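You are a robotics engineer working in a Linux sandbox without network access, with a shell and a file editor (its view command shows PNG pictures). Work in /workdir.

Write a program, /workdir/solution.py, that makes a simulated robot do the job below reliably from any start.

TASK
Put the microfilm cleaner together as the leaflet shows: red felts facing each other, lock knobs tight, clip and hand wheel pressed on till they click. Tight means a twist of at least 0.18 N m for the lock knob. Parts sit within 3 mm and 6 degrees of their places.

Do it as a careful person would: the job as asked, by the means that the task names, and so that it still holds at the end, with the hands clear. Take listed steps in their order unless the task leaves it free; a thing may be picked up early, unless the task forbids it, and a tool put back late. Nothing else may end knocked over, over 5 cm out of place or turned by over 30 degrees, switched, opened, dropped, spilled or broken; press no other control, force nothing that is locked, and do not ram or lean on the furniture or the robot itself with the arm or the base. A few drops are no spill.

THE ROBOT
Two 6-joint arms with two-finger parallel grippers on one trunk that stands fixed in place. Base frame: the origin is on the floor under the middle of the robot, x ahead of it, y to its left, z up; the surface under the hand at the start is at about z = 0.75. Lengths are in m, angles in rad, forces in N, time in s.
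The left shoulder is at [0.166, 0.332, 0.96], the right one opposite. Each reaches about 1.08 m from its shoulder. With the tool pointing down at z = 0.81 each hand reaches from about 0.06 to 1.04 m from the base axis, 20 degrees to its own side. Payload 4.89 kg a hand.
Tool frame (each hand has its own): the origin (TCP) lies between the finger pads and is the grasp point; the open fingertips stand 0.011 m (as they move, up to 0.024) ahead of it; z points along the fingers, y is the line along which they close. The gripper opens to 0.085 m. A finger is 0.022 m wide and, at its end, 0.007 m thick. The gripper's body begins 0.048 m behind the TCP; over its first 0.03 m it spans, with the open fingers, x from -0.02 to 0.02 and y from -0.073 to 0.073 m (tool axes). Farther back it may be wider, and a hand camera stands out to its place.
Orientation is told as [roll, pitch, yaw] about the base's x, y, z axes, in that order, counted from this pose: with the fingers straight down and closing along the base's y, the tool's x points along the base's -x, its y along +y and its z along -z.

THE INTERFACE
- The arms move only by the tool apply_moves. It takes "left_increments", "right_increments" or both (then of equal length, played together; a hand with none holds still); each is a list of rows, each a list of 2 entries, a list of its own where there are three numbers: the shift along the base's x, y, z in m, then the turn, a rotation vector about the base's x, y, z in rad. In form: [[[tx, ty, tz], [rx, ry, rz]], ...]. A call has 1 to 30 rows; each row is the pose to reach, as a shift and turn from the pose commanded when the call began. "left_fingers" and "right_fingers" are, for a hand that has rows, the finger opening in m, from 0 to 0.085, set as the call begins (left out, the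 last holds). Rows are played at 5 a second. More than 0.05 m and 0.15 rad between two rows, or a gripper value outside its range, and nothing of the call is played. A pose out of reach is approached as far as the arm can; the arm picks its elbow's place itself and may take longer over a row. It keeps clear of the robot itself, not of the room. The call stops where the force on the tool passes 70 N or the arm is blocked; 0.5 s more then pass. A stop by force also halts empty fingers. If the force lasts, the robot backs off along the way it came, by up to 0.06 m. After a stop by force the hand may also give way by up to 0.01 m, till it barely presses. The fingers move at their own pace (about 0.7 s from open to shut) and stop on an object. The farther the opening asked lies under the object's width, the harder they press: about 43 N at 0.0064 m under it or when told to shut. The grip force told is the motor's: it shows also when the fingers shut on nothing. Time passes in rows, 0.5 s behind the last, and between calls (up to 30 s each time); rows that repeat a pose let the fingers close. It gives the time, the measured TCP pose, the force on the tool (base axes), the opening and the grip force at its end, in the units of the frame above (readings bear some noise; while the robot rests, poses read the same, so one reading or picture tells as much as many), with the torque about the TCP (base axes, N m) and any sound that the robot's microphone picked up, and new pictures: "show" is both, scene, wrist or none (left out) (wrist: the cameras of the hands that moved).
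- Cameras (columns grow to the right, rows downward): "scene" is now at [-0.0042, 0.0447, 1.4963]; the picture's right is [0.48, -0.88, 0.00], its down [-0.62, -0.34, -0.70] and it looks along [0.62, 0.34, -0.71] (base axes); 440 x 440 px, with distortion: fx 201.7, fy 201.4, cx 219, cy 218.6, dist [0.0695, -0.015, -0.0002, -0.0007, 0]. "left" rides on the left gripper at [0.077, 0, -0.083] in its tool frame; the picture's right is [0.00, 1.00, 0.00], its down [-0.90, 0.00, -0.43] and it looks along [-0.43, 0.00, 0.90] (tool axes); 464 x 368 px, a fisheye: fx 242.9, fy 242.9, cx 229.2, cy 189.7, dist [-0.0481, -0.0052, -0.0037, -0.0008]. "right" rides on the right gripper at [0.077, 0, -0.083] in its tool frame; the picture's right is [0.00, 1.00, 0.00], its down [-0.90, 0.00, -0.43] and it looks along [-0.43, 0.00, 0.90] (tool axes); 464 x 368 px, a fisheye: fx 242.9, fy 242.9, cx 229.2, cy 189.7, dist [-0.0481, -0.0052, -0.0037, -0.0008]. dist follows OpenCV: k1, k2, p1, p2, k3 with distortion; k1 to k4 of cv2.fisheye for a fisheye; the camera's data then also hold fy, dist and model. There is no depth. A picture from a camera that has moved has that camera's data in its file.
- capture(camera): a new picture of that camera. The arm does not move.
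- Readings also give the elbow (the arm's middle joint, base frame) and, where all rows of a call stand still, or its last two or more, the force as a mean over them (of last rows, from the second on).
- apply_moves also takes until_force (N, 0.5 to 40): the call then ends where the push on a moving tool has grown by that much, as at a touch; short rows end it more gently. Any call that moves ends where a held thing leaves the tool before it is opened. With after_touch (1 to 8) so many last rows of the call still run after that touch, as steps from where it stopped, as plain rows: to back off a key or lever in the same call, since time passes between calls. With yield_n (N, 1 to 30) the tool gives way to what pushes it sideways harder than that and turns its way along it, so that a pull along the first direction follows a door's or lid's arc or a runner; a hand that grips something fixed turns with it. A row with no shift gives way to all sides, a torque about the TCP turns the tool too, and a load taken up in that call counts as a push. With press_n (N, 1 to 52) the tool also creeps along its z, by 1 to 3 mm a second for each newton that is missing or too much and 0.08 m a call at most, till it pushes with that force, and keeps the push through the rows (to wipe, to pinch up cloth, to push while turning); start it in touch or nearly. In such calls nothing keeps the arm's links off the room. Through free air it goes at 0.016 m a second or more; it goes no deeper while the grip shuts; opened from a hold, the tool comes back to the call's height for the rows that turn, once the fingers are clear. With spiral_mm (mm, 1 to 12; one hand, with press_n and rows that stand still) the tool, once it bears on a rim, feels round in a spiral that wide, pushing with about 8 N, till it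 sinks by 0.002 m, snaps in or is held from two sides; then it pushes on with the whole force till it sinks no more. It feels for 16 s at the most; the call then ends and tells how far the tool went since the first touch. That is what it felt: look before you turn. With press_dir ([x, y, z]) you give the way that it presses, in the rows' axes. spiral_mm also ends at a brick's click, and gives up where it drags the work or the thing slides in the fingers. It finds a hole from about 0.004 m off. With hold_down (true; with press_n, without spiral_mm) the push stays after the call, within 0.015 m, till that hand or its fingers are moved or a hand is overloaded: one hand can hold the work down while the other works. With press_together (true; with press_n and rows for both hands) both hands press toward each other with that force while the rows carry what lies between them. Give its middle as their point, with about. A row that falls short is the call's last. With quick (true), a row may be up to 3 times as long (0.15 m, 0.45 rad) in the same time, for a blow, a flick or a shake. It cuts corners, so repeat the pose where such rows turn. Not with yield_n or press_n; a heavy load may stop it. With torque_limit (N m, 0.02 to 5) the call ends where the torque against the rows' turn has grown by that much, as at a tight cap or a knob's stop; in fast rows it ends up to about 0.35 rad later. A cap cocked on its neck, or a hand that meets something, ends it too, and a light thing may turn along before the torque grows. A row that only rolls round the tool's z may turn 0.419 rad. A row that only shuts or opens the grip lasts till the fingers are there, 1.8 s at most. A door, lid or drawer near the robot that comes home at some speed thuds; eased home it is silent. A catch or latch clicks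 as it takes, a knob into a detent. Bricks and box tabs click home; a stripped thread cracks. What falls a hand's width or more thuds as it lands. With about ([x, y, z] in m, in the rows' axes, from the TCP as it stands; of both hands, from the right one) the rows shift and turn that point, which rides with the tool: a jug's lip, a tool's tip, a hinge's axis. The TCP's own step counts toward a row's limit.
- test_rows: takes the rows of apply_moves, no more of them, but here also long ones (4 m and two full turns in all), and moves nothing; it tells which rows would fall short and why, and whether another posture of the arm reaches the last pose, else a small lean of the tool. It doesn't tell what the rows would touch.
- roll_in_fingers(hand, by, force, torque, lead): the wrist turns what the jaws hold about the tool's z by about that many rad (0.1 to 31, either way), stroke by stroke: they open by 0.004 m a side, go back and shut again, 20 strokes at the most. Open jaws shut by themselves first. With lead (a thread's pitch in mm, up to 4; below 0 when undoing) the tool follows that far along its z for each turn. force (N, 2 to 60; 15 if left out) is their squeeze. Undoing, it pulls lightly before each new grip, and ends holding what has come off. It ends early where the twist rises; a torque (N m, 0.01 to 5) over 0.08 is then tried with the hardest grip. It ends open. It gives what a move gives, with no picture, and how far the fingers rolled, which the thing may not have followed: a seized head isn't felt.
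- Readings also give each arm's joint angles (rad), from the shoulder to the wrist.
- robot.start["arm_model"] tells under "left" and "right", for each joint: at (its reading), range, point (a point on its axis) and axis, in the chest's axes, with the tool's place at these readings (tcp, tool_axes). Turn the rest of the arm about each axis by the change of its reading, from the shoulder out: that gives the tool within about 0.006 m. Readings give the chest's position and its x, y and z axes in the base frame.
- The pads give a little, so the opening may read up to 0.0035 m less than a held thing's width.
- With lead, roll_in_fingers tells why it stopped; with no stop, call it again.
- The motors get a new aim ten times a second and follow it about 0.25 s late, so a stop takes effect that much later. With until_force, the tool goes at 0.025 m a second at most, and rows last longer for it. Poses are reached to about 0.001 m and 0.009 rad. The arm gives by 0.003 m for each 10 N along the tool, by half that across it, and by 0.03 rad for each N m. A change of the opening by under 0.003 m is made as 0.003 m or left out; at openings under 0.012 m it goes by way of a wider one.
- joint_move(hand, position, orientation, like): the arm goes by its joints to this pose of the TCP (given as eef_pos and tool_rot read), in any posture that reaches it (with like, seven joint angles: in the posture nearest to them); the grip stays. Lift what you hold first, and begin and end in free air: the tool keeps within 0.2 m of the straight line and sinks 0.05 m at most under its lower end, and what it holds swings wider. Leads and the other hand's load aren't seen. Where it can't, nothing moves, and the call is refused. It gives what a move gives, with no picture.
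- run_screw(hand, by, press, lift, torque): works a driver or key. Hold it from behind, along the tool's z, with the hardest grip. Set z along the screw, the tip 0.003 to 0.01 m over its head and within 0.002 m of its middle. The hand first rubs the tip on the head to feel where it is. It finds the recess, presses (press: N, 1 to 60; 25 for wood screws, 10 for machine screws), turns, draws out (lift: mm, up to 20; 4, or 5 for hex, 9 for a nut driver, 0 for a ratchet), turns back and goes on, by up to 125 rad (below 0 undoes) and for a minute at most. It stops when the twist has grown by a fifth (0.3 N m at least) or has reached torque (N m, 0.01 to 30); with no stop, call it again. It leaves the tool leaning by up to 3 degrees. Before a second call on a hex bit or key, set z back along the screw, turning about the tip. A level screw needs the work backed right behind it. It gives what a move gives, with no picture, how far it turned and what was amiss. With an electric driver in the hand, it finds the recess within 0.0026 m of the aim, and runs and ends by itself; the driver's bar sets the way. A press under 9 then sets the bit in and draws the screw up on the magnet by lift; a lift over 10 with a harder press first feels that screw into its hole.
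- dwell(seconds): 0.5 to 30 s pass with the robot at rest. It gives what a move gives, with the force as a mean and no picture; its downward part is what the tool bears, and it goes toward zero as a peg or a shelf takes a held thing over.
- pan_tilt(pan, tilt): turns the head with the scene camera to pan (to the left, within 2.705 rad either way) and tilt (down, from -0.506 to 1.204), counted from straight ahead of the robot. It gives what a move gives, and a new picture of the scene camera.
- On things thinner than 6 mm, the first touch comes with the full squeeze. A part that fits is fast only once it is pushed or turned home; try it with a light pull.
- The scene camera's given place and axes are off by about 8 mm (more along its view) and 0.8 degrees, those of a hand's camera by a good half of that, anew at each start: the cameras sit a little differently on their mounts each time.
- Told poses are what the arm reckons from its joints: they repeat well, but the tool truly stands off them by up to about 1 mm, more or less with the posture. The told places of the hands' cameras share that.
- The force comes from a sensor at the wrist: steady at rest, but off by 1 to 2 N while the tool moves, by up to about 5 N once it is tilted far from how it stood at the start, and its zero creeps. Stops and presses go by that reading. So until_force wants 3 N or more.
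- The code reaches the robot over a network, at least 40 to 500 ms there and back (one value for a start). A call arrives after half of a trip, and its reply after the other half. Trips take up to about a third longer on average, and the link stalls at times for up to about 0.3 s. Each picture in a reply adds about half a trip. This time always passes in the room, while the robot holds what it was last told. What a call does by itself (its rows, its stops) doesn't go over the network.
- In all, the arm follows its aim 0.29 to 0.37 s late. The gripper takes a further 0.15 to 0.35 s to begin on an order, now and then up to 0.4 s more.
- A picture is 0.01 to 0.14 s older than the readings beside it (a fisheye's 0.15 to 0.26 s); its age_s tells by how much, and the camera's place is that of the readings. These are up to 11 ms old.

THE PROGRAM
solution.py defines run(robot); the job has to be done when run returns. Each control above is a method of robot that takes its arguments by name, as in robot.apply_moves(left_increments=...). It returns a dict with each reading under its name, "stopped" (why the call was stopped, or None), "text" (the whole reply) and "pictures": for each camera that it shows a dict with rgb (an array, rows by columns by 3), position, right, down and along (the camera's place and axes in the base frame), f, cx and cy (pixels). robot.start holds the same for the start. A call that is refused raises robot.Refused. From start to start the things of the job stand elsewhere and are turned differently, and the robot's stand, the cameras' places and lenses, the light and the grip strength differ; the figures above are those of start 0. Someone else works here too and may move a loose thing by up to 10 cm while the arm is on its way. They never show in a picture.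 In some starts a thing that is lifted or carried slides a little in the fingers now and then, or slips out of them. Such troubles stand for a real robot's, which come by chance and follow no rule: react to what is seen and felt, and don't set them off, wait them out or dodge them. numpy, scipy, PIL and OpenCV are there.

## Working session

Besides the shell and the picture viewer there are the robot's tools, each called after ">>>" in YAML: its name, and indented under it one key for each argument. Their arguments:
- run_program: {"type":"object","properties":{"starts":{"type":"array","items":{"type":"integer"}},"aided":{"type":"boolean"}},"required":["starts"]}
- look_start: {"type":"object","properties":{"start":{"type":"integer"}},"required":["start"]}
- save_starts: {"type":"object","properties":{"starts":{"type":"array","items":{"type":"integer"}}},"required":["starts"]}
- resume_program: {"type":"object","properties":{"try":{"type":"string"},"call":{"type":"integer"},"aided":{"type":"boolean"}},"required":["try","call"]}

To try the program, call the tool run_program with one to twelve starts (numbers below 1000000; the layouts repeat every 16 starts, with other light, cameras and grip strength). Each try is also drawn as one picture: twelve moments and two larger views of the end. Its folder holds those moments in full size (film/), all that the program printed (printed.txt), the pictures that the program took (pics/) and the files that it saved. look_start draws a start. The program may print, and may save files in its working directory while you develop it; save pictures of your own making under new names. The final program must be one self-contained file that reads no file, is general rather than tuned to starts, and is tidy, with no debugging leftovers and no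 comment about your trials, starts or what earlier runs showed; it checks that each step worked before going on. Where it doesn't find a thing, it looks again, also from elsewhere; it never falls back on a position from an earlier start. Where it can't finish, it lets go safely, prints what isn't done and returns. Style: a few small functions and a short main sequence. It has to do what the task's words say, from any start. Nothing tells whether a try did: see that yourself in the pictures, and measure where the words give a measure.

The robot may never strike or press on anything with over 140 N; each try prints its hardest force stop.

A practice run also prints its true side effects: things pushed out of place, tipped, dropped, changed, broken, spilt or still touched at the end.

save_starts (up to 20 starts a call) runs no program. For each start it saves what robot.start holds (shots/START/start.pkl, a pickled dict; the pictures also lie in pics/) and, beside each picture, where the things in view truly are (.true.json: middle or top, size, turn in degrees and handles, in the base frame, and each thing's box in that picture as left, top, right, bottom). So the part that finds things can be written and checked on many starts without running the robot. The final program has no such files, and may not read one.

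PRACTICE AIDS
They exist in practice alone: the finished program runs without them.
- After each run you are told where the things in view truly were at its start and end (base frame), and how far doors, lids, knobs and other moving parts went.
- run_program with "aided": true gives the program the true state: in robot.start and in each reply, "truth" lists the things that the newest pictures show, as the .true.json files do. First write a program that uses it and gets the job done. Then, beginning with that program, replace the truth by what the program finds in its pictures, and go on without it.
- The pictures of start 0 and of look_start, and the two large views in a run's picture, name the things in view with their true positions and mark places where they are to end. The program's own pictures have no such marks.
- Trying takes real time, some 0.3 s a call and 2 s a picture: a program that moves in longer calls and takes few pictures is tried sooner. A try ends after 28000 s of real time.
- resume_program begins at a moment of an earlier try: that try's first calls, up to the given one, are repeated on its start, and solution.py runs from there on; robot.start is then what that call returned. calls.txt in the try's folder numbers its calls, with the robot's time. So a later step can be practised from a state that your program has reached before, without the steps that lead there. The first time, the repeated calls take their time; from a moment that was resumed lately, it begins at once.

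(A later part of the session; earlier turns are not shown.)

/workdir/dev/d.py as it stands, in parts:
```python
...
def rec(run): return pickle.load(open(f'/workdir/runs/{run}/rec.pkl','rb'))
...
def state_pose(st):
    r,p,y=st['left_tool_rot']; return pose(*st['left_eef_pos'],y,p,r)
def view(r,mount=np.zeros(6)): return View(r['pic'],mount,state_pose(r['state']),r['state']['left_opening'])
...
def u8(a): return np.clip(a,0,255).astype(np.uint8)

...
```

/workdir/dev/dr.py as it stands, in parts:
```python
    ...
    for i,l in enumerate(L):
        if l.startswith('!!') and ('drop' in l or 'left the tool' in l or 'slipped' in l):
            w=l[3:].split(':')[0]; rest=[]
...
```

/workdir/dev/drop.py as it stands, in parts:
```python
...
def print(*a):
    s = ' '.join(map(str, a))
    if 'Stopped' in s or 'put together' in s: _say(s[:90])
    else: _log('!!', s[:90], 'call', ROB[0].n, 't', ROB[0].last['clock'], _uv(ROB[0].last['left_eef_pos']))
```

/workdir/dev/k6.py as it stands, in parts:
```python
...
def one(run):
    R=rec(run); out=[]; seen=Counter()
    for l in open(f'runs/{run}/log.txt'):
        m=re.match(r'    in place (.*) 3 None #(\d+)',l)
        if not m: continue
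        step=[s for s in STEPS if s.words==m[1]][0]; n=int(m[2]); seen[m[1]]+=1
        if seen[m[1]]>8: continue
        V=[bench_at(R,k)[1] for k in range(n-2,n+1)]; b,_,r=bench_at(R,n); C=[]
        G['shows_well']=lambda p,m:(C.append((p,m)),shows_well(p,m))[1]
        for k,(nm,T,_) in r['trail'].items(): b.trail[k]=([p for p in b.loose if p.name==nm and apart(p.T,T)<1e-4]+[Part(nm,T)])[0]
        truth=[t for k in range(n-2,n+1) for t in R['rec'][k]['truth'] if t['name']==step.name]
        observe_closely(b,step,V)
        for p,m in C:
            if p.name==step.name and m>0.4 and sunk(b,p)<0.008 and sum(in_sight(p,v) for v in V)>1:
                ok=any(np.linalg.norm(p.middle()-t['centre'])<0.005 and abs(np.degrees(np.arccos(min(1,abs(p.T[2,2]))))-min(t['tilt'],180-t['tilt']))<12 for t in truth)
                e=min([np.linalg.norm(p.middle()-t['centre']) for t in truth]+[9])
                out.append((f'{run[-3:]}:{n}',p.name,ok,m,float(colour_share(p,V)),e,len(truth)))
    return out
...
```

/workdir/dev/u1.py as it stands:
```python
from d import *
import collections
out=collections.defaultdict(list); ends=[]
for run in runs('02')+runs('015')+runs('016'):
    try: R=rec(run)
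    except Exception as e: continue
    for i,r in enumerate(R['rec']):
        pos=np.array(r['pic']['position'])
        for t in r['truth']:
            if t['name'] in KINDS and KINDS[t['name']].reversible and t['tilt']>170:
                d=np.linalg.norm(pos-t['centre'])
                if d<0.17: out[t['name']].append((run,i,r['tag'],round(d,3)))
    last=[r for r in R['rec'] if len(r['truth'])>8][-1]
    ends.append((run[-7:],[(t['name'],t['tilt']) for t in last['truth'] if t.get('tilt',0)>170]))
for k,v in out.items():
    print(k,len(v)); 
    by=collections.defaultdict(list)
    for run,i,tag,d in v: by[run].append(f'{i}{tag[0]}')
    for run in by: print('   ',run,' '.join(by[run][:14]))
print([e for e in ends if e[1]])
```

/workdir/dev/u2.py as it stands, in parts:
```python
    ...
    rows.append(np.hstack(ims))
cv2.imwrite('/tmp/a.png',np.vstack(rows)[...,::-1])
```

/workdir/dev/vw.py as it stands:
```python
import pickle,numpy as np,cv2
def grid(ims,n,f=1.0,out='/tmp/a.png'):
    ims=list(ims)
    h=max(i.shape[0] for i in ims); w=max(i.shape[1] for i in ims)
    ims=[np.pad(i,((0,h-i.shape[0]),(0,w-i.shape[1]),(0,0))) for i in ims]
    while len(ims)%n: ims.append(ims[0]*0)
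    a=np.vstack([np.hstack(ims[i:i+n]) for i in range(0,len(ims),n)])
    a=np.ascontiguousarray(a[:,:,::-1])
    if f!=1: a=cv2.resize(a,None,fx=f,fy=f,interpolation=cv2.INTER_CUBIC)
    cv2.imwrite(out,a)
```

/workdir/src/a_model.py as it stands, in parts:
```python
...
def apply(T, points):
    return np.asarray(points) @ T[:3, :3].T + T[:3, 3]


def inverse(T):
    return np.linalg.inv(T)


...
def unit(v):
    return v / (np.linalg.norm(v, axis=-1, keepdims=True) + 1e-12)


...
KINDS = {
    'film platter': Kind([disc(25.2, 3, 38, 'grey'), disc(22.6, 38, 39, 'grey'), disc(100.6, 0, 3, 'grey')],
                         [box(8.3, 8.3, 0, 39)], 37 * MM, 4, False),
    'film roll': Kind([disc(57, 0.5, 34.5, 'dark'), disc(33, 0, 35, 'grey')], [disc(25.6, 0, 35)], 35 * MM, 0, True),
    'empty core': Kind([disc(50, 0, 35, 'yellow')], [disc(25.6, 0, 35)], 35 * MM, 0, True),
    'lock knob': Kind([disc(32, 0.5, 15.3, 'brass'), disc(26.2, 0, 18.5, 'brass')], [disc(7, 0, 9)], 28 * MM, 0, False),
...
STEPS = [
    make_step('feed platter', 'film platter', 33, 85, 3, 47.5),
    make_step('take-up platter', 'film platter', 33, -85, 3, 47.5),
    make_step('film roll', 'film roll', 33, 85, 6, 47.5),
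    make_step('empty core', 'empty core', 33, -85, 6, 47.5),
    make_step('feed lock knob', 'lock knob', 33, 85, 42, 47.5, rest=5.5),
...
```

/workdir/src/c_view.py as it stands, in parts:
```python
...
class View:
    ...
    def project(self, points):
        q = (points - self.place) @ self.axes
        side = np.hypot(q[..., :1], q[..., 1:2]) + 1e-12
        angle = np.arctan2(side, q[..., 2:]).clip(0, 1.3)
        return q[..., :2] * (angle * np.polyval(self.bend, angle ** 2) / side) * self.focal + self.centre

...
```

```bash
cd /workdir; for r in 164 165; do echo == $r; sed -n '/^pad clip t/,$p' runs/028_start$r/log.txt | cut -c1-175 | head -42; done
```

```text
== 164
pad clip t 780.6 call 395 #96 spot [-144.  406.  -24.] -> [-144.  405.  -24.] views 1 | true [-1.   0.3 -0.3] tilt 0/0 dyaw 0.4 loose 4
    measure 1.0  | true [-0.7  0.5 -0.5] tilt 0/0 dyaw 0.4
    measure 0.99  | true [-0.6  0.4 -0.7] tilt 0/0 dyaw 0.4
   DROP pad clip [-102.  216.   47.]
!! pad clip: drop call 405 t 798.9 [-101.  216.   47.]
    in place pad clip 3 None #101
pad clip t 817.9 call 414 #101 spot [-111.  258.  -24.] -> [-145.  277.  -24.] views 3 loose 4
    measure 0.99 
    measure 0.99 
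    load [0.93, 0.89, 0.6, 0.53] #104   | true [ 0.  -0.1 -0. ] tilt 180/0 dyaw -0.0
    lower True [ 0.1  0.1 -1.8] call 425
   [force] 853.9 [-6.4, 0.3, 29.4] press_home do_step
   [force] 855.2 [-8.0, 0.0, 36.6] press_home do_step
   [force] 856.6 [-10.1, 0.0, 43.8] press_home do_step
   [force] 857.9 [-11.4, 0.2, 50.7] press_home do_step
   [force] 859.3 [-13.2, 0.2, 58.0] press_home do_step
!! pad clip: the part does not click call 438 t 860.7 [-54.   5. 118.]
    in place pad clip 3 (True_, (0.96), 0.94, ' | true [-0.  -0.3 -0.4] tilt 180/0 dyaw 0.1') #107
pad clip t 875.7 call 446 #107 spot [-54.   5.  47.] -> [-54.   5.  47.] views 3 | true [-0.  -0.3 -0.4] tilt 180/0 dyaw 0.1 loose 4
   [force] 891.8 [-8.3, 0.0, 36.6] press_home do_step
   [force] 893.3 [-10.1, 0.1, 43.9] press_home do_step
   [force] 894.6 [-12.0, 0.0, 50.7] press_home do_step
   [force] 896.0 [-13.6, -0.1, 57.7] press_home do_step
!! pad clip: the part does not click call 457 t 897.3 [-54.   5. 118.]
    in place pad clip 3 (True_, (0.97), 0.96, ' | true [-0.1 -0.3 -0.2] tilt 180/0 dyaw 0.2') #110
pad clip t 912.5 call 465 #110 spot [-54.   5.  47.] -> [-54.   5.  47.] views 3 | true [-0.1 -0.3 -0.2] tilt 180/0 dyaw 0.2 loose 4
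   [force] 928.5 [-8.6, 0.1, 36.1] press_home do_step
   [force] 929.9 [-10.3, 0.1, 43.3] press_home do_step
   [force] 931.2 [-12.0, 0.1, 50.3] press_home do_step
   [force] 932.6 [-13.4, 0.0, 57.6] press_home do_step
!! pad clip: the part does not click call 476 t 934.0 [-54.   5. 118.]
calibrated [ 2.1 -0.5 -2.9 -2.4 -0.1 -8.6] 0.3
    in place pad clip 3 (True_, (0.95), 0.95, ' | true [-0.1 -0.4 -0.8] tilt 180/0 dyaw 0.1') #121
pad clip t 975.6 call 502 #121 spot [-54.   5.  47.] -> [-54.   5.  47.] views 3 | true [-0.1 -0.4 -0.8] tilt 180/0 dyaw 0.1 loose 4
   [force] 990.4 [-6.7, -0.6, 30.0] press_home do_step
   [force] 991.7 [-8.2, -0.5, 37.3] press_home do_step
   [force] 993.1 [-10.0, -0.7, 44.4] press_home do_step
   [force] 994.5 [-11.7, -0.7, 51.3] press_home do_step
   [force] 995.8 [-13.3, -0.7, 58.4] press_home do_step
!! pad clip: the part does not click call 513 t 997.2 [-55.   5. 118.]
    in place pad clip 3 (True_, (0.96), 0.93, ' | true [-0.1 -0.3 -0.5] tilt 180/0 dyaw 0.1') #124
pad clip t 1012.5 call 521 #124 spot [-54.   5.  47.] -> [-54.   5.  47.] views 3 | true [-0.1 -0.3 -0.5] tilt 180/0 dyaw 0.1 loose 4
== 165
pad clip t 922.1 call 429 #117 spot [ 20. 389. -24.] -> [ 21. 389. -24.] views 1 | true [-0.3  0.3  0.4] tilt 0/0 dyaw 0.6 loose 4
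    measure 0.87  | true [-0.2 -0.3  0.5] tilt 0/0 dyaw 0.5
    measure 0.92  | true [-0.1 -0.3  0.4] tilt 0/0 dyaw 0.5
   DROP pad clip [  4. 304.  52.]
!! pad clip: drop call 439 t 941.5 [  4. 304.  52.]
    in place pad clip 3 None #122
pad clip t 961.1 call 448 #122 spot [ 12. 347. -23.] -> [ 13. 338. -24.] views 3 | true [-0.3  0.4  0.8] tilt 180/0 dyaw 0.1 loose 4
    measure 0.92  | true [-0.2  0.5  0.7] tilt 180/0 dyaw 0.1
    measure 0.93  | true [-0.3  0.4  0.6] tilt 180/0 dyaw 0.1
    load [0.98, 0.99, 0.54, 0.51] #125   | true [-0.7 -0.1  0.6] tilt 179/0 dyaw -0.1
    lower True [-0.1 -0.2 -1.7] call 459
   [force] 997.3 [-6.9, -0.4, 29.6] press_home do_step
   [force] 998.7 [-8.7, -0.6, 36.7] press_home do_step
   [force] 1000.1 [-10.5, -0.4, 43.9] press_home do_step
   [force] 1001.6 [-12.3, -0.7, 50.8] press_home do_step
   [force] 1003.0 [-13.7, -0.7, 57.9] press_home do_step
!! pad clip: the part does not click call 472 t 1004.4 [-54.   5. 117.]
    in place pad clip 3 (True_, (0.94), 0.93, ' | true [-0.2 -0.1  0.6] tilt 180/0 dyaw -0.0') #128
pad clip t 1020.4 call 480 #128 spot [-54.   5.  47.] -> [-54.   5.  47.] views 3 | true [-0.2 -0.1  0.6] tilt 180/0 dyaw -0.0 loose 4
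   [force] 1037.1 [-8.6, -0.1, 36.3] press_home do_step
   [force] 1038.5 [-10.2, -0.3, 43.3] press_home do_step
   [force] 1040.0 [-12.0, -0.8, 50.5] press_home do_step
   [force] 1041.4 [-13.6, -0.9, 57.3] press_home do_step
!! pad clip: the part does not click call 491 t 1042.8 [-54.   5. 118.]
    in place pad clip 3 (True_, (0.94), 0.94, ' | true [-0.5  0.   0.6] tilt 180/0 dyaw -0.1') #131
pad clip t 1058.7 call 499 #131 spot [-54.   5.  47.] -> [-54.   4.  47.] views 3 | true [-0.5  0.   0.6] tilt 180/0 dyaw -0.1 loose 4
   [force] 1075.4 [-8.7, -0.2, 35.8] press_home do_step
   [force] 1076.8 [-10.3, -0.4, 43.3] press_home do_step
   [force] 1078.3 [-12.0, -0.8, 50.0] press_home do_step
   [force] 1079.7 [-13.5, -0.8, 57.1] press_home do_step
!! pad clip: the part does not click call 510 t 1081.2 [-54.   5. 118.]
calibrated [ -1.5  -1.8  -5.1 -13.   13.3  -3.3] 0.26
    in place pad clip 3 (True_, (0.95), 0.94, ' | true [-0.5 -0.   0.8] tilt 180/0 dyaw -0.1') #142
pad clip t 1126.0 call 536 #142 spot [-54.   5.  47.] -> [-54.   5.  47.] views 3 | true [-0.5 -0.   0.8] tilt 180/0 dyaw -0.1 loose 4
   [force] 1142.8 [-8.2, -0.3, 36.0] press_home do_step
   [force] 1144.2 [-10.1, -0.3, 43.2] press_home do_step
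   [force] 1145.7 [-11.7, -0.7, 50.4] press_home do_step
   [force] 1147.1 [-13.3, -0.7, 57.4] press_home do_step
!! pad clip: the part does not click call 547 t 1148.6 [-53.   5. 118.]
    in place pad clip 3 (True_, (0.95), 0.94, ' | true [-0.4  0.   0.7] tilt 180/0 dyaw -0.1') #145
pad clip t 1164.9 call 555 #145 spot [-54.   5.  47.] -> [-54.   5.  47.] views 3 | true [-0.4  0.   0.7] tilt 180/0 dyaw -0.1 loose 4
   [force] 1181.4 [-9.0, -0.3, 36.2] press_home do_step
```

```bash
cd /workdir; echo == 170; sed -n '/^guide roller t/,$p' runs/028_start170/log.txt | cut -c1-150 | head -32; echo == 173; sed -n '/^pad clip t/,$p' runs/028_start173/log.txt | cut -c1-150 | grep -v "^  File\|^    [a-z ]*[=(]\|\^\^" | head -30
```

```text
== 170
guide roller t 690.1 call 359 #87 spot [ 51. 401.  -9.] -> [ 51. 401.  -9.] views 1 | true [ 1.2 -0.4 -0.4] tilt 0/0 loose 2
    measure 0.65  | true [ 1.2 -0.4 -0.8] tilt 0/0
    measure 0.68  | true [ 1.4 -0.3 -0.7] tilt 0/0
   DROP guide roller [-54. -70.  90.]
!! guide roller: drop call 369 t 712.2 [-55. -70.  90.]
    in place guide roller 3 None #92
guide roller t 730.5 call 378 #92 spot [-54. -70. -10.] -> None loose 1
    in place guide roller 3 None #102
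guide roller t 777.8 call 398 #102 spot [ 92. -56. -10.] -> [-29. -57.  11.] views 3 | true [-0.5  2.   0.7] tilt 90/97 loose 2
    ferry guide roller None
    in place guide roller 3 None #105
guide roller t 814.6 call 407 #105 spot [-29. -57.  11.] -> None loose 1
    in place guide roller 3 None #115
guide roller t 860.6 call 427 #115 spot [  92. -104.  -10.] -> [-27. -56.  13.] views 3 | true [-0.5 -0.1 -1.4] tilt 90/91 loose 2
    ferry guide roller None
    in place guide roller 3 None #118
guide roller t 889.0 call 436 #118 spot [-27. -56.  13.] -> None loose 1
    in place guide roller 3 None #128
guide roller t 939.4 call 456 #128 spot [ 92. -44. -10.] -> [-27. -56.  13.] views 3 | true [-0.5 -0.2 -1.6] tilt 90/92 loose 2
    ferry guide roller None
calibrated [ 2.3 -0.   8.2 -1.6  5.1 -0.4] 0.22
    in place guide roller 3 None #139
guide roller t 993.5 call 483 #139 spot [-27. -56.  13.] -> [-27. -56.  12.] views 3 | true [-0.8 -0.1 -1.1] tilt 90/91 loose 2
    ferry guide roller None
    in place guide roller 3 None #142
guide roller t 1025.3 call 492 #142 spot [-27. -56.  12.] -> None loose 1
    in place guide roller 3 None #152
guide roller t 1071.5 call 512 #152 spot [  98. -116.  -10.] -> [-27. -56.  13.] views 3 | true [-0.5 -0.  -1.4] tilt 90/91 loose 2
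    ferry guide roller None
    in place guide roller 3 None #155
guide roller t 1097.4 call 521 #155 spot [-27. -56.  13.] -> [-27. -55.  10.] views 3 | true [ 0.7 -0.4  0.7] tilt 90/88 loose 2
    ferry guide roller None
== 173
pad clip t 1205.6 call 538 #139 spot [-131.  304.  -24.] -> [-131.  304.  -24.] views 1 | true [ 0.6  0.  -0.8] tilt 0/0 dyaw -0.3 loose 4
    measure 0.89  | true [ 0.4  0.4 -0.7] tilt 0/0 dyaw -0.4
    measure 0.93  | true [ 0.5  0.3 -0.6] tilt 0/0 dyaw -0.4
   DROP pad clip [-100.  185.   47.]
!! pad clip: drop call 548 t 1225.7 [-101.  185.   47.]
    in place pad clip 3 None #144
pad clip t 1246.4 call 557 #144 spot [-111.  225.  -25.] -> [-115.  238.  -17.] views 3 | true [ 0.3  0.5 -0.2] tilt 90/90 dyaw 0.5 loose 4
    ferry pad clip None
    in place pad clip 3 None #147
pad clip t 1274.0 call 567 #147 spot [-131.  275.  -17.] -> [-130.  274.  -17.] views 3 | true [ 0.6  0.2 -0.3] tilt 90/90 dyaw -0.2 loose 4
    ferry pad clip None
    in place pad clip 3 None #150
pad clip t 1302.5 call 577 #150 spot [-170.  274.  -17.] -> [-168.  274.  -17.] views 3 | true [-0.5  0.3  0.2] tilt 90/90 dyaw -0.3 loose 4
    ferry pad clip None
calibrated [ 0.6  7.8 -3.1 -0.3 -8.3 -2.9] 0.36
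    in place pad clip 3 None #161
pad clip t 1363.7 call 605 #161 spot [-205.  290.  -17.] -> [-205.  289.  -17.] views 3 | true [ 0.5  0.4 -0.3] tilt 90/90 dyaw -0.4 loose 4
    ferry pad clip None
    in place pad clip 3 None #164
pad clip t 1391.8 call 615 #164 spot [-245.  289.  -17.] -> [-245.  290.  -17.] views 3 | true [ 0.2  0.3 -0.2] tilt 90/90 dyaw 0.3 loose 4
    ferry pad clip None
    in place pad clip 3 None #167
pad clip t 1419.4 call 625 #167 spot [-282.  305.  -17.] -> [-281.  305.  -16.] views 3 | true [ 0.  -0.1 -0.3] tilt 90/90 dyaw 1.0 loose 4
    ferry pad clip None
    in place pad clip 3 None #170
pad clip t 1446.7 call 635 #170 spot [-321.  305.  -16.] -> [-321.  305.  -17.] views 3 | true [ 0.4  0.3 -0.3] tilt 90/90 dyaw 0.8 loose 4
    ferry pad clip None
    in place pad clip 3 None #173
pad clip t 1473.8 call 645 #173 spot [-358.  320.  -17.] -> [-357.  320.  -17.] views 3 | true [-0.1 -0.4 -0. ] tilt 90/90 dyaw 0.4 loose 4
    ferry pad clip None
```

```bash
cd /workdir; cat > dev/u7.py <<'EOF'
from d import *
name=sys.argv[1]; H=int(sys.argv[2]); S=int(os.environ.get('S',460)); f=S/2/H; ims=[]
for a in sys.argv[3:]:
    run,idx=a.split(':'); R=rec(run)
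    for i in map(int,idx.split(',')):
        r=R['rec'][i]; v=view(r,R['extra']['mount']); ts=[t for t in r['truth'] if name in t['name']]
        if ts: t=min(ts,key=lambda t:np.linalg.norm((t['centre']-v.hand[:3,3])[:2])); c=v.project(np.array(t['centre'])); tl=t['tilt']
        else: c=v.project(v.hand[:3,3]-[0,0,0.02]); tl='?'
        M=np.array([[f,0,f*(H-c[0])],[0,f,f*(H-c[1])]])
        im=u8(cv2.warpAffine(v.rgb,M,(S,S),flags=cv2.INTER_CUBIC)); cv2.putText(im,f"{run[-3:]} #{i} tilt {tl}",(5,15),0,0.5,(255,255,0),1); ims.append(im)
n=int(os.environ.get('N',4))
while len(ims)%n: ims.append(ims[0]*0)
cv2.imwrite('/tmp/a.png',np.vstack([np.hstack(ims[i:i+n]) for i in range(0,len(ims),n)])[...,::-1])
EOF
python3 dev/u7.py clip 90 028_start164:96,98,99,103 028_start165:117,119,120,124; grep -l "pad clip: the arm\|pad clip: the part slipped" runs/*/log.txt runs/*/printed.txt
```

```text
(no output)
```

View /tmp/a.png

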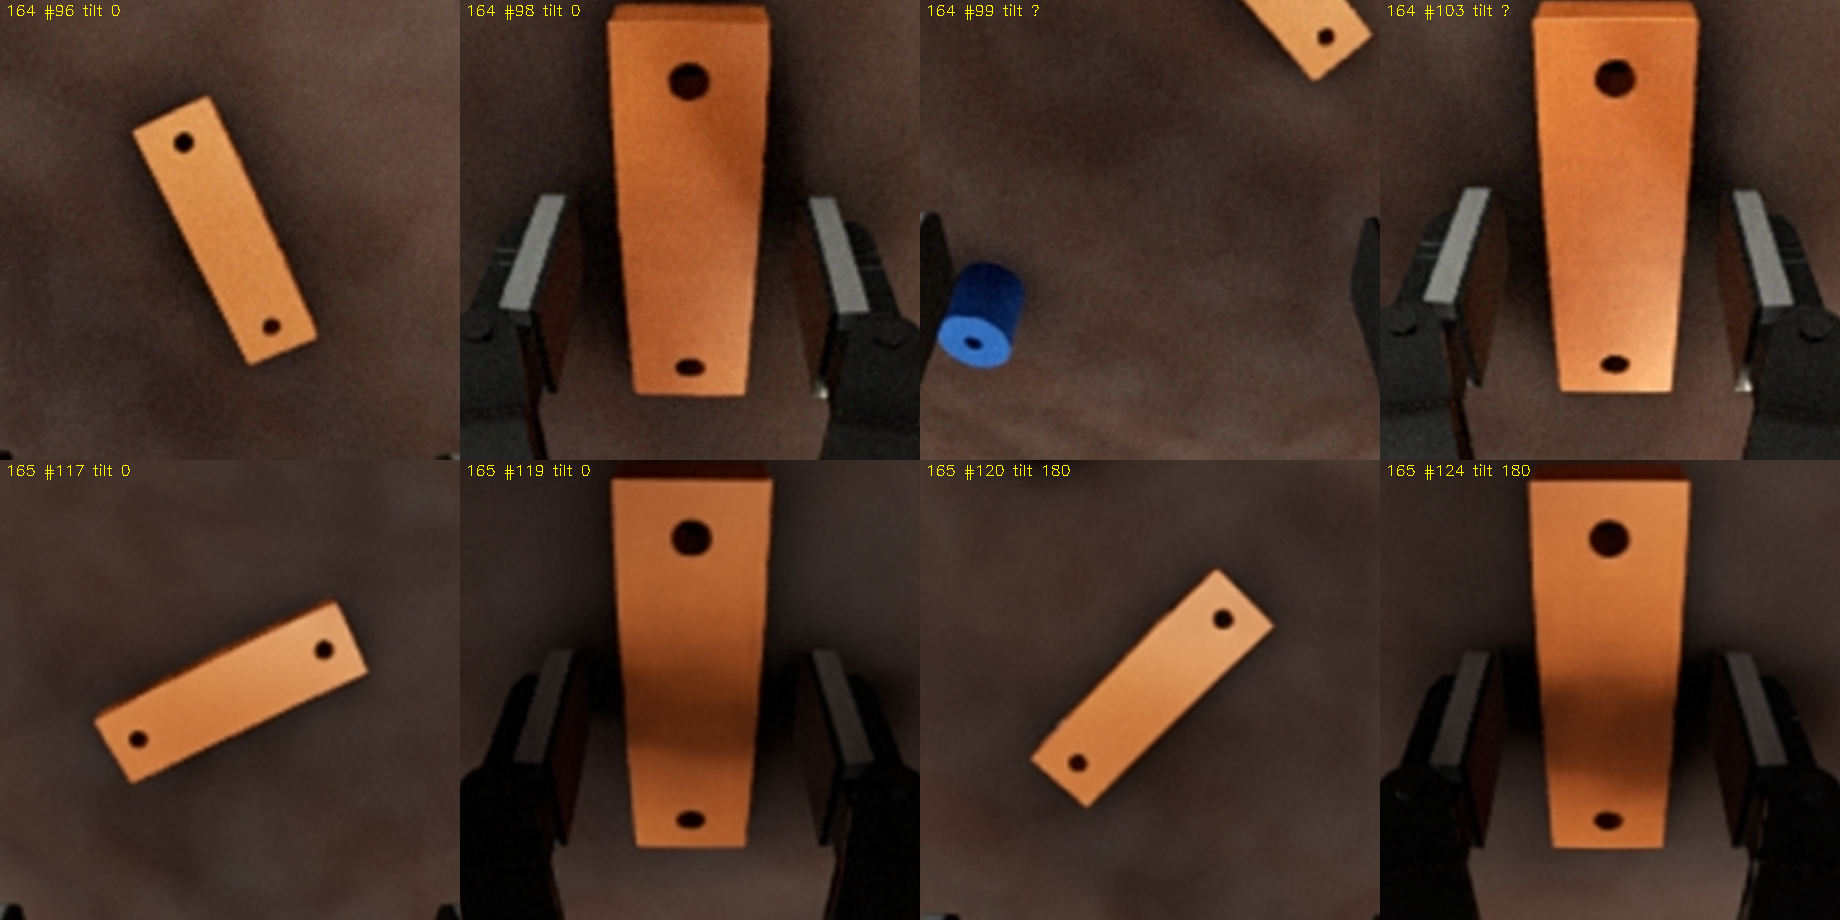

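```bash
cd /workdir; cat > dev/u3.py <<'EOF'
from d import *
import re
for run in sum((runs(p) for p in sys.argv[1:]),[]):
    R=rec(run); rs=R['rec']; D=R['extra']['deck']
    for l in open(f'runs/{run}/log.txt'):
        if not(l.startswith('!!') and ('drop' in l or 'left the tool' in l or 'slipped' in l)): continue
        w=l[3:].split(':')[0]; step=[s for s in STEPS if s.words==w]
        if not step or not KINDS[step[0].name].reversible: continue
        name=step[0].name; call=int(re.search(r'call (\d+)',l)[1]); stop=np.array([float(x) for x in l[l.rindex('[')+1:l.rindex(']')].split()])
        def tr(r):
            if not r.get('trail',{}).get(w): return
            T=r['trail'][w][1]; ts=[t for t in r['truth'] if t['name']==name and np.linalg.norm(t['centre']-T[:3,3])<0.035]
            if not ts or np.linalg.norm((state_pose(r['state'])-T)[:2,3])>0.08: return
            t=min(ts,key=lambda t:np.linalg.norm(t['centre']-T[:3,3])); return inverse(D)@T,t['tilt'],apply(inverse(D),t['centre'])*1e3
        b=[x for x in (tr(r) for r in rs if r['tag']=='grip' and r['call']<call) if x]; a=[x for x in (tr(r) for r in rs if r['tag']=='grip' and r['call']>call) if x]
        if not a or not b: continue
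        T0,t0,c0=b[-1]; T1,t1,c1=a[0]; d=unit((stop-c0)[:2])
        L=inverse(D)@[r for r in rs if r['call']>call][0]['trail'][w][1]
        land=L[:2,3]*1e3-(0 if run>='027' else min(45,np.linalg.norm((stop-c0)[:2]))*d)
        if 30<t1<150 and (t0<10 or t0>170):
            nxt=[x for x in a if x[1]<10 or x[1]>170]; ly=[x for x in a if 30<x[1]<150]
            if nxt and len(ly)==2:
                ok=abs(nxt[0][1]-t0)<20; e=unit(T1[:2,2])*(1 if ok else -1); disp=c1[:2]-land
                s=f"{run[-3:]} {'H' if 'drop' in l else 'R'} {w[:10]:10} h {stop[2]+30-KINDS[name].grip_z*1e3:3.0f} {'ok ' if ok else 'BAD'} along {e@d:5.2f} disp {e@disp:4.0f} of {np.linalg.norm(disp):3.0f}"
                if 'felt' in w: s+=f" red z {T1[2,0]:4.1f} turn cue {-T1[2,0]*(e@L[:2,0]):5.2f} n.n {T1[:2,0]@L[:2,0]:5.2f}"
                print(s)
EOF
python3 dev/u3.py 021 022 023 027 028 | sort -k3,3 -s; python3 dev/u1.py | tail -1 | tr ')' '\n' | tr -d '\n' | grep -o "('tart16.*"
```

```text
133 H dust rolle h  79 ok  along -0.67 disp   22 of  42
138 H dust rolle h  87 ok  along -0.96 disp   59 of  60
144 H dust rolle h  78 BAD along  0.68 disp   13 of  59
146 H dust rolle h  48 ok  along -0.45 disp    8 of  40
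147 H dust rolle h  55 ok  along -0.40 disp   84 of  84
174 H dust rolle h  54 ok  along  0.66 disp   16 of  19
175 H dust rolle h  54 ok  along -0.83 disp   38 of  39
112 H empty core h  90 ok  along  0.88 disp   85 of  85
132 H empty core h  82 ok  along -0.99 disp   51 of 158
143 H empty core h 114 ok  along -1.00 disp   59 of  60
167 H empty core h  50 ok  along  0.19 disp   51 of  51
173 H empty core h  90 ok  along  0.52 disp   32 of  32
128 H far felt   h  66 ok  along  0.69 disp   93 of  94 red z -0.0 turn cue  0.00 n.n  0.77
132 H far felt   h  50 BAD along  0.72 disp   17 of  18 red z  0.0 turn cue -0.00 n.n  0.83
136 H far felt   h  49 ok  along  0.92 disp   96 of 115 red z  1.0 turn cue  0.83 n.n -0.04
140 R far felt   h  50 ok  along -0.22 disp   17 of  23 red z -0.0 turn cue  0.00 n.n  1.00
142 H far felt   h  50 ok  along  0.73 disp   56 of  62 red z  0.0 turn cue  0.00 n.n  1.00
164 H far felt   h  90 ok  along  0.98 disp    5 of   6 red z  0.0 turn cue -0.00 n.n  0.98
165 H far felt   h  55 ok  along -0.77 disp   68 of  74 red z -1.0 turn cue -0.02 n.n -0.03
167 H far felt   h  87 ok  along -0.78 disp   28 of  33 red z  1.0 turn cue  0.97 n.n -0.01
171 H far felt   h  50 ok  along -0.37 disp   24 of  53 red z -1.0 turn cue -0.22 n.n  0.01
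173 H far felt   h  50 ok  along -0.99 disp   50 of  51 red z -1.0 turn cue  0.91 n.n -0.00
119 R film roll  h 105 BAD along  0.99 disp   13 of  26
136 H film roll  h  87 ok  along -1.00 disp   73 of  73
143 H film roll  h  55 ok  along -0.80 disp    3 of  85
144 H film roll  h  66 BAD along  0.94 disp    9 of  18
168 H film roll  h  95 ok  along -0.30 disp   50 of  59
128 H guide roll h  90 BAD along  0.83 disp -116 of 117
136 H guide roll h  48 BAD along  0.99 disp   73 of  73
144 R guide roll h  50 ok  along -0.30 disp   40 of  40
129 H near felt  h  83 ok  along -0.43 disp   80 of 207 red z  1.0 turn cue  0.53 n.n  0.01
130 H near felt  h  50 ok  along  0.00 disp   20 of  28 red z -1.0 turn cue  0.75 n.n  0.13
132 H near felt  h  83 BAD along  0.33 disp -147 of 150 red z  1.0 turn cue -0.93 n.n  0.02
138 H near felt  h  54 ok  along -0.91 disp   65 of  67 red z -1.0 turn cue  0.53 n.n  0.01
140 H near felt  h  50 ok  along -0.98 disp   46 of  46 red z -0.0 turn cue  0.00 n.n  0.98
146 H near felt  h  58 ok  along -0.90 disp   85 of  86 red z  1.0 turn cue  0.00 n.n -0.01
('tart164', [('pad clip', 180], ('tart165', [('pad clip', 180], ('tart169', [('film roll', 180], ('tart170', [('film roll', 180], ('start72', [('felt pad block', 180]]
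```

```bash
cd /workdir; sed -n '/^far felt t/,$p' runs/028_start172/log.txt | grep -v "in place.*None\|measure 0" | cut -c1-135 | head -60
```

```text
far felt t 495.8 call 264 #62 spot [  22. -305.  -10.] -> [  22. -305.  -10.] views 1 | true [ 0.   0.3 -0.1] tilt 0/0 dyaw 2.5 loose 6
   DROP far felt [-42.   5.  79.]
!! far felt: drop call 274 t 518.4 [-42.   5.  78.]
far felt t 535.1 call 283 #67 spot [-44.   5. -10.] -> None loose 5
far felt t 552.1 call 289 #70 spot [  25. -417.  -10.] -> [  26. -417.  -10.] views 3 | true [-0.8  0.6  0.2] tilt 0/0 dyaw -0.2 loose 
!! far felt: the arm was stopped in row 21 (left hand): the held thing left the tool; the com call 297 t 572.1 [-38. -14. 110.]
far felt t 587.4 call 306 #75 spot [-34. -54. -10.] -> None loose 4
far felt t 624.5 call 326 #85 spot [ 14.   4. -10.] -> None loose 4
far felt t 643.7 call 332 #88 spot [-94. -38. -10.] -> None loose 4
far felt t 664.7 call 338 #91 spot [-94.   4. -10.] -> None loose 4
far felt t 685.9 call 344 #94 spot [-10.  28. -10.] -> None loose 4
far felt t 703.8 call 350 #97 spot [-94.  58. -10.] -> None loose 4
far felt t 722.9 call 356 #100 spot [ 86. 130. -10.] -> None loose 3
!! far felt: the part was not found call 356 t 722.9 [ 65. 157. 102.]
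far felt t 739.6 call 363 #103 spot [-34. -54. -10.] -> None loose 3
far felt t 779.8 call 383 #113 spot [  92. -128.  -10.] -> None loose 4
far felt t 799.5 call 389 #116 spot [ 20.   4. -10.] -> None loose 4
far felt t 820.9 call 395 #119 spot [-94. -44. -10.] -> None loose 4
far felt t 844.1 call 401 #122 spot [-94.  -2. -10.] -> None loose 4
far felt t 867.1 call 407 #125 spot [-10.  28. -10.] -> None loose 4
far felt t 886.0 call 413 #128 spot [-94.  64. -10.] -> None loose 4
far felt t 905.1 call 419 #131 spot [-94.  28. -10.] -> None loose 4
far felt t 922.6 call 425 #134 spot [ 92. 130. -10.] -> None loose 4
!! far felt: the part was not found call 425 t 922.6 [ 72. 157. 102.]
calibrated [-2.4  4.8 -4.5 -0.3  3.6  0.4] 0.33
far felt t 965.1 call 450 #145 spot [-34. -55. -10.] -> None loose 4
far felt t 1003.7 call 470 #155 spot [ 14.   4. -10.] -> None loose 4
far felt t 1024.5 call 476 #158 spot [  92. -134.  -10.] -> None loose 4
far felt t 1043.1 call 482 #161 spot [-94. -44. -10.] -> None loose 4
far felt t 1061.7 call 488 #164 spot [-94.  -2. -10.] -> None loose 4
far felt t 1082.9 call 494 #167 spot [-10.  28. -10.] -> None loose 4
far felt t 1100.8 call 500 #170 spot [-94.  58. -10.] -> None loose 4
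far felt t 1118.7 call 506 #173 spot [ 86. 130. -10.] -> None loose 4
!! far felt: the part was not found call 506 t 1118.7 [ 66. 157. 102.]
far felt t 1135.4 call 513 #176 spot [-34. -55. -10.] -> None loose 4
far felt t 1171.8 call 533 #186 spot [  2. -20. -10.] -> None loose 4
far felt t 1191.0 call 539 #189 spot [-10.  28. -10.] -> None loose 4
far felt t 1208.5 call 545 #192 spot [-94.  10. -10.] -> None loose 4
far felt t 1230.4 call 551 #195 spot [-94. -44. -10.] -> None loose 4
far felt t 1250.8 call 557 #198 spot [-94.  52. -10.] -> None loose 4
far felt t 1270.2 call 563 #201 spot [ 86. 130. -10.] -> None loose 4
!! far felt: the part was not found call 563 t 1270.2 [ 66. 157. 102.]
far felt t 1287.7 call 570 #204 spot [-34. -55. -10.] -> None loose 4
far felt t 1325.9 call 590 #214 spot [ 14.   4. -10.] -> None loose 4
far felt t 1346.7 call 596 #217 spot [  92. -140.  -10.] -> None loose 4
far felt t 1365.0 call 602 #220 spot [-94. -50. -10.] -> None loose 4
far felt t 1386.9 call 608 #223 spot [-88.  -8. -10.] -> None loose 4
far felt t 1408.6 call 614 #226 spot [-10.  28. -10.] -> None loose 4
far felt t 1427.9 call 620 #229 spot [-88.  58. -10.] -> None loose 3
far felt t 1447.1 call 626 #232 spot [ 92. 130. -10.] -> None loose 3
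!! far felt: the part was not found call 626 t 1447.1 [ 72. 157. 102.]
far felt t 1464.8 call 633 #235 spot [-34. -55. -10.] -> None loose 3
far felt t 1502.9 call 653 #245 spot [ 20.  10. -10.] -> None loose 4
far felt t 1523.1 call 659 #248 spot [  92. -134.  -10.] -> None loose 4
far felt t 1541.4 call 665 #251 spot [  2. -20. -10.] -> None loose 4
far felt t 1560.7 call 671 #254 spot [-88. -44. -10.] -> None loose 4
far felt t 1581.7 call 677 #257 spot [-88.  -2. -10.] -> None loose 4
far felt t 1601.5 call 683 #260 spot [-10.  28. -10.] -> None loose 4
far felt t 1619.2 call 689 #263 spot [-94.  40. -10.] -> None loose 4
far felt t 1636.6 call 695 #266 spot [ 86. 130. -10.] -> None loose 4
```

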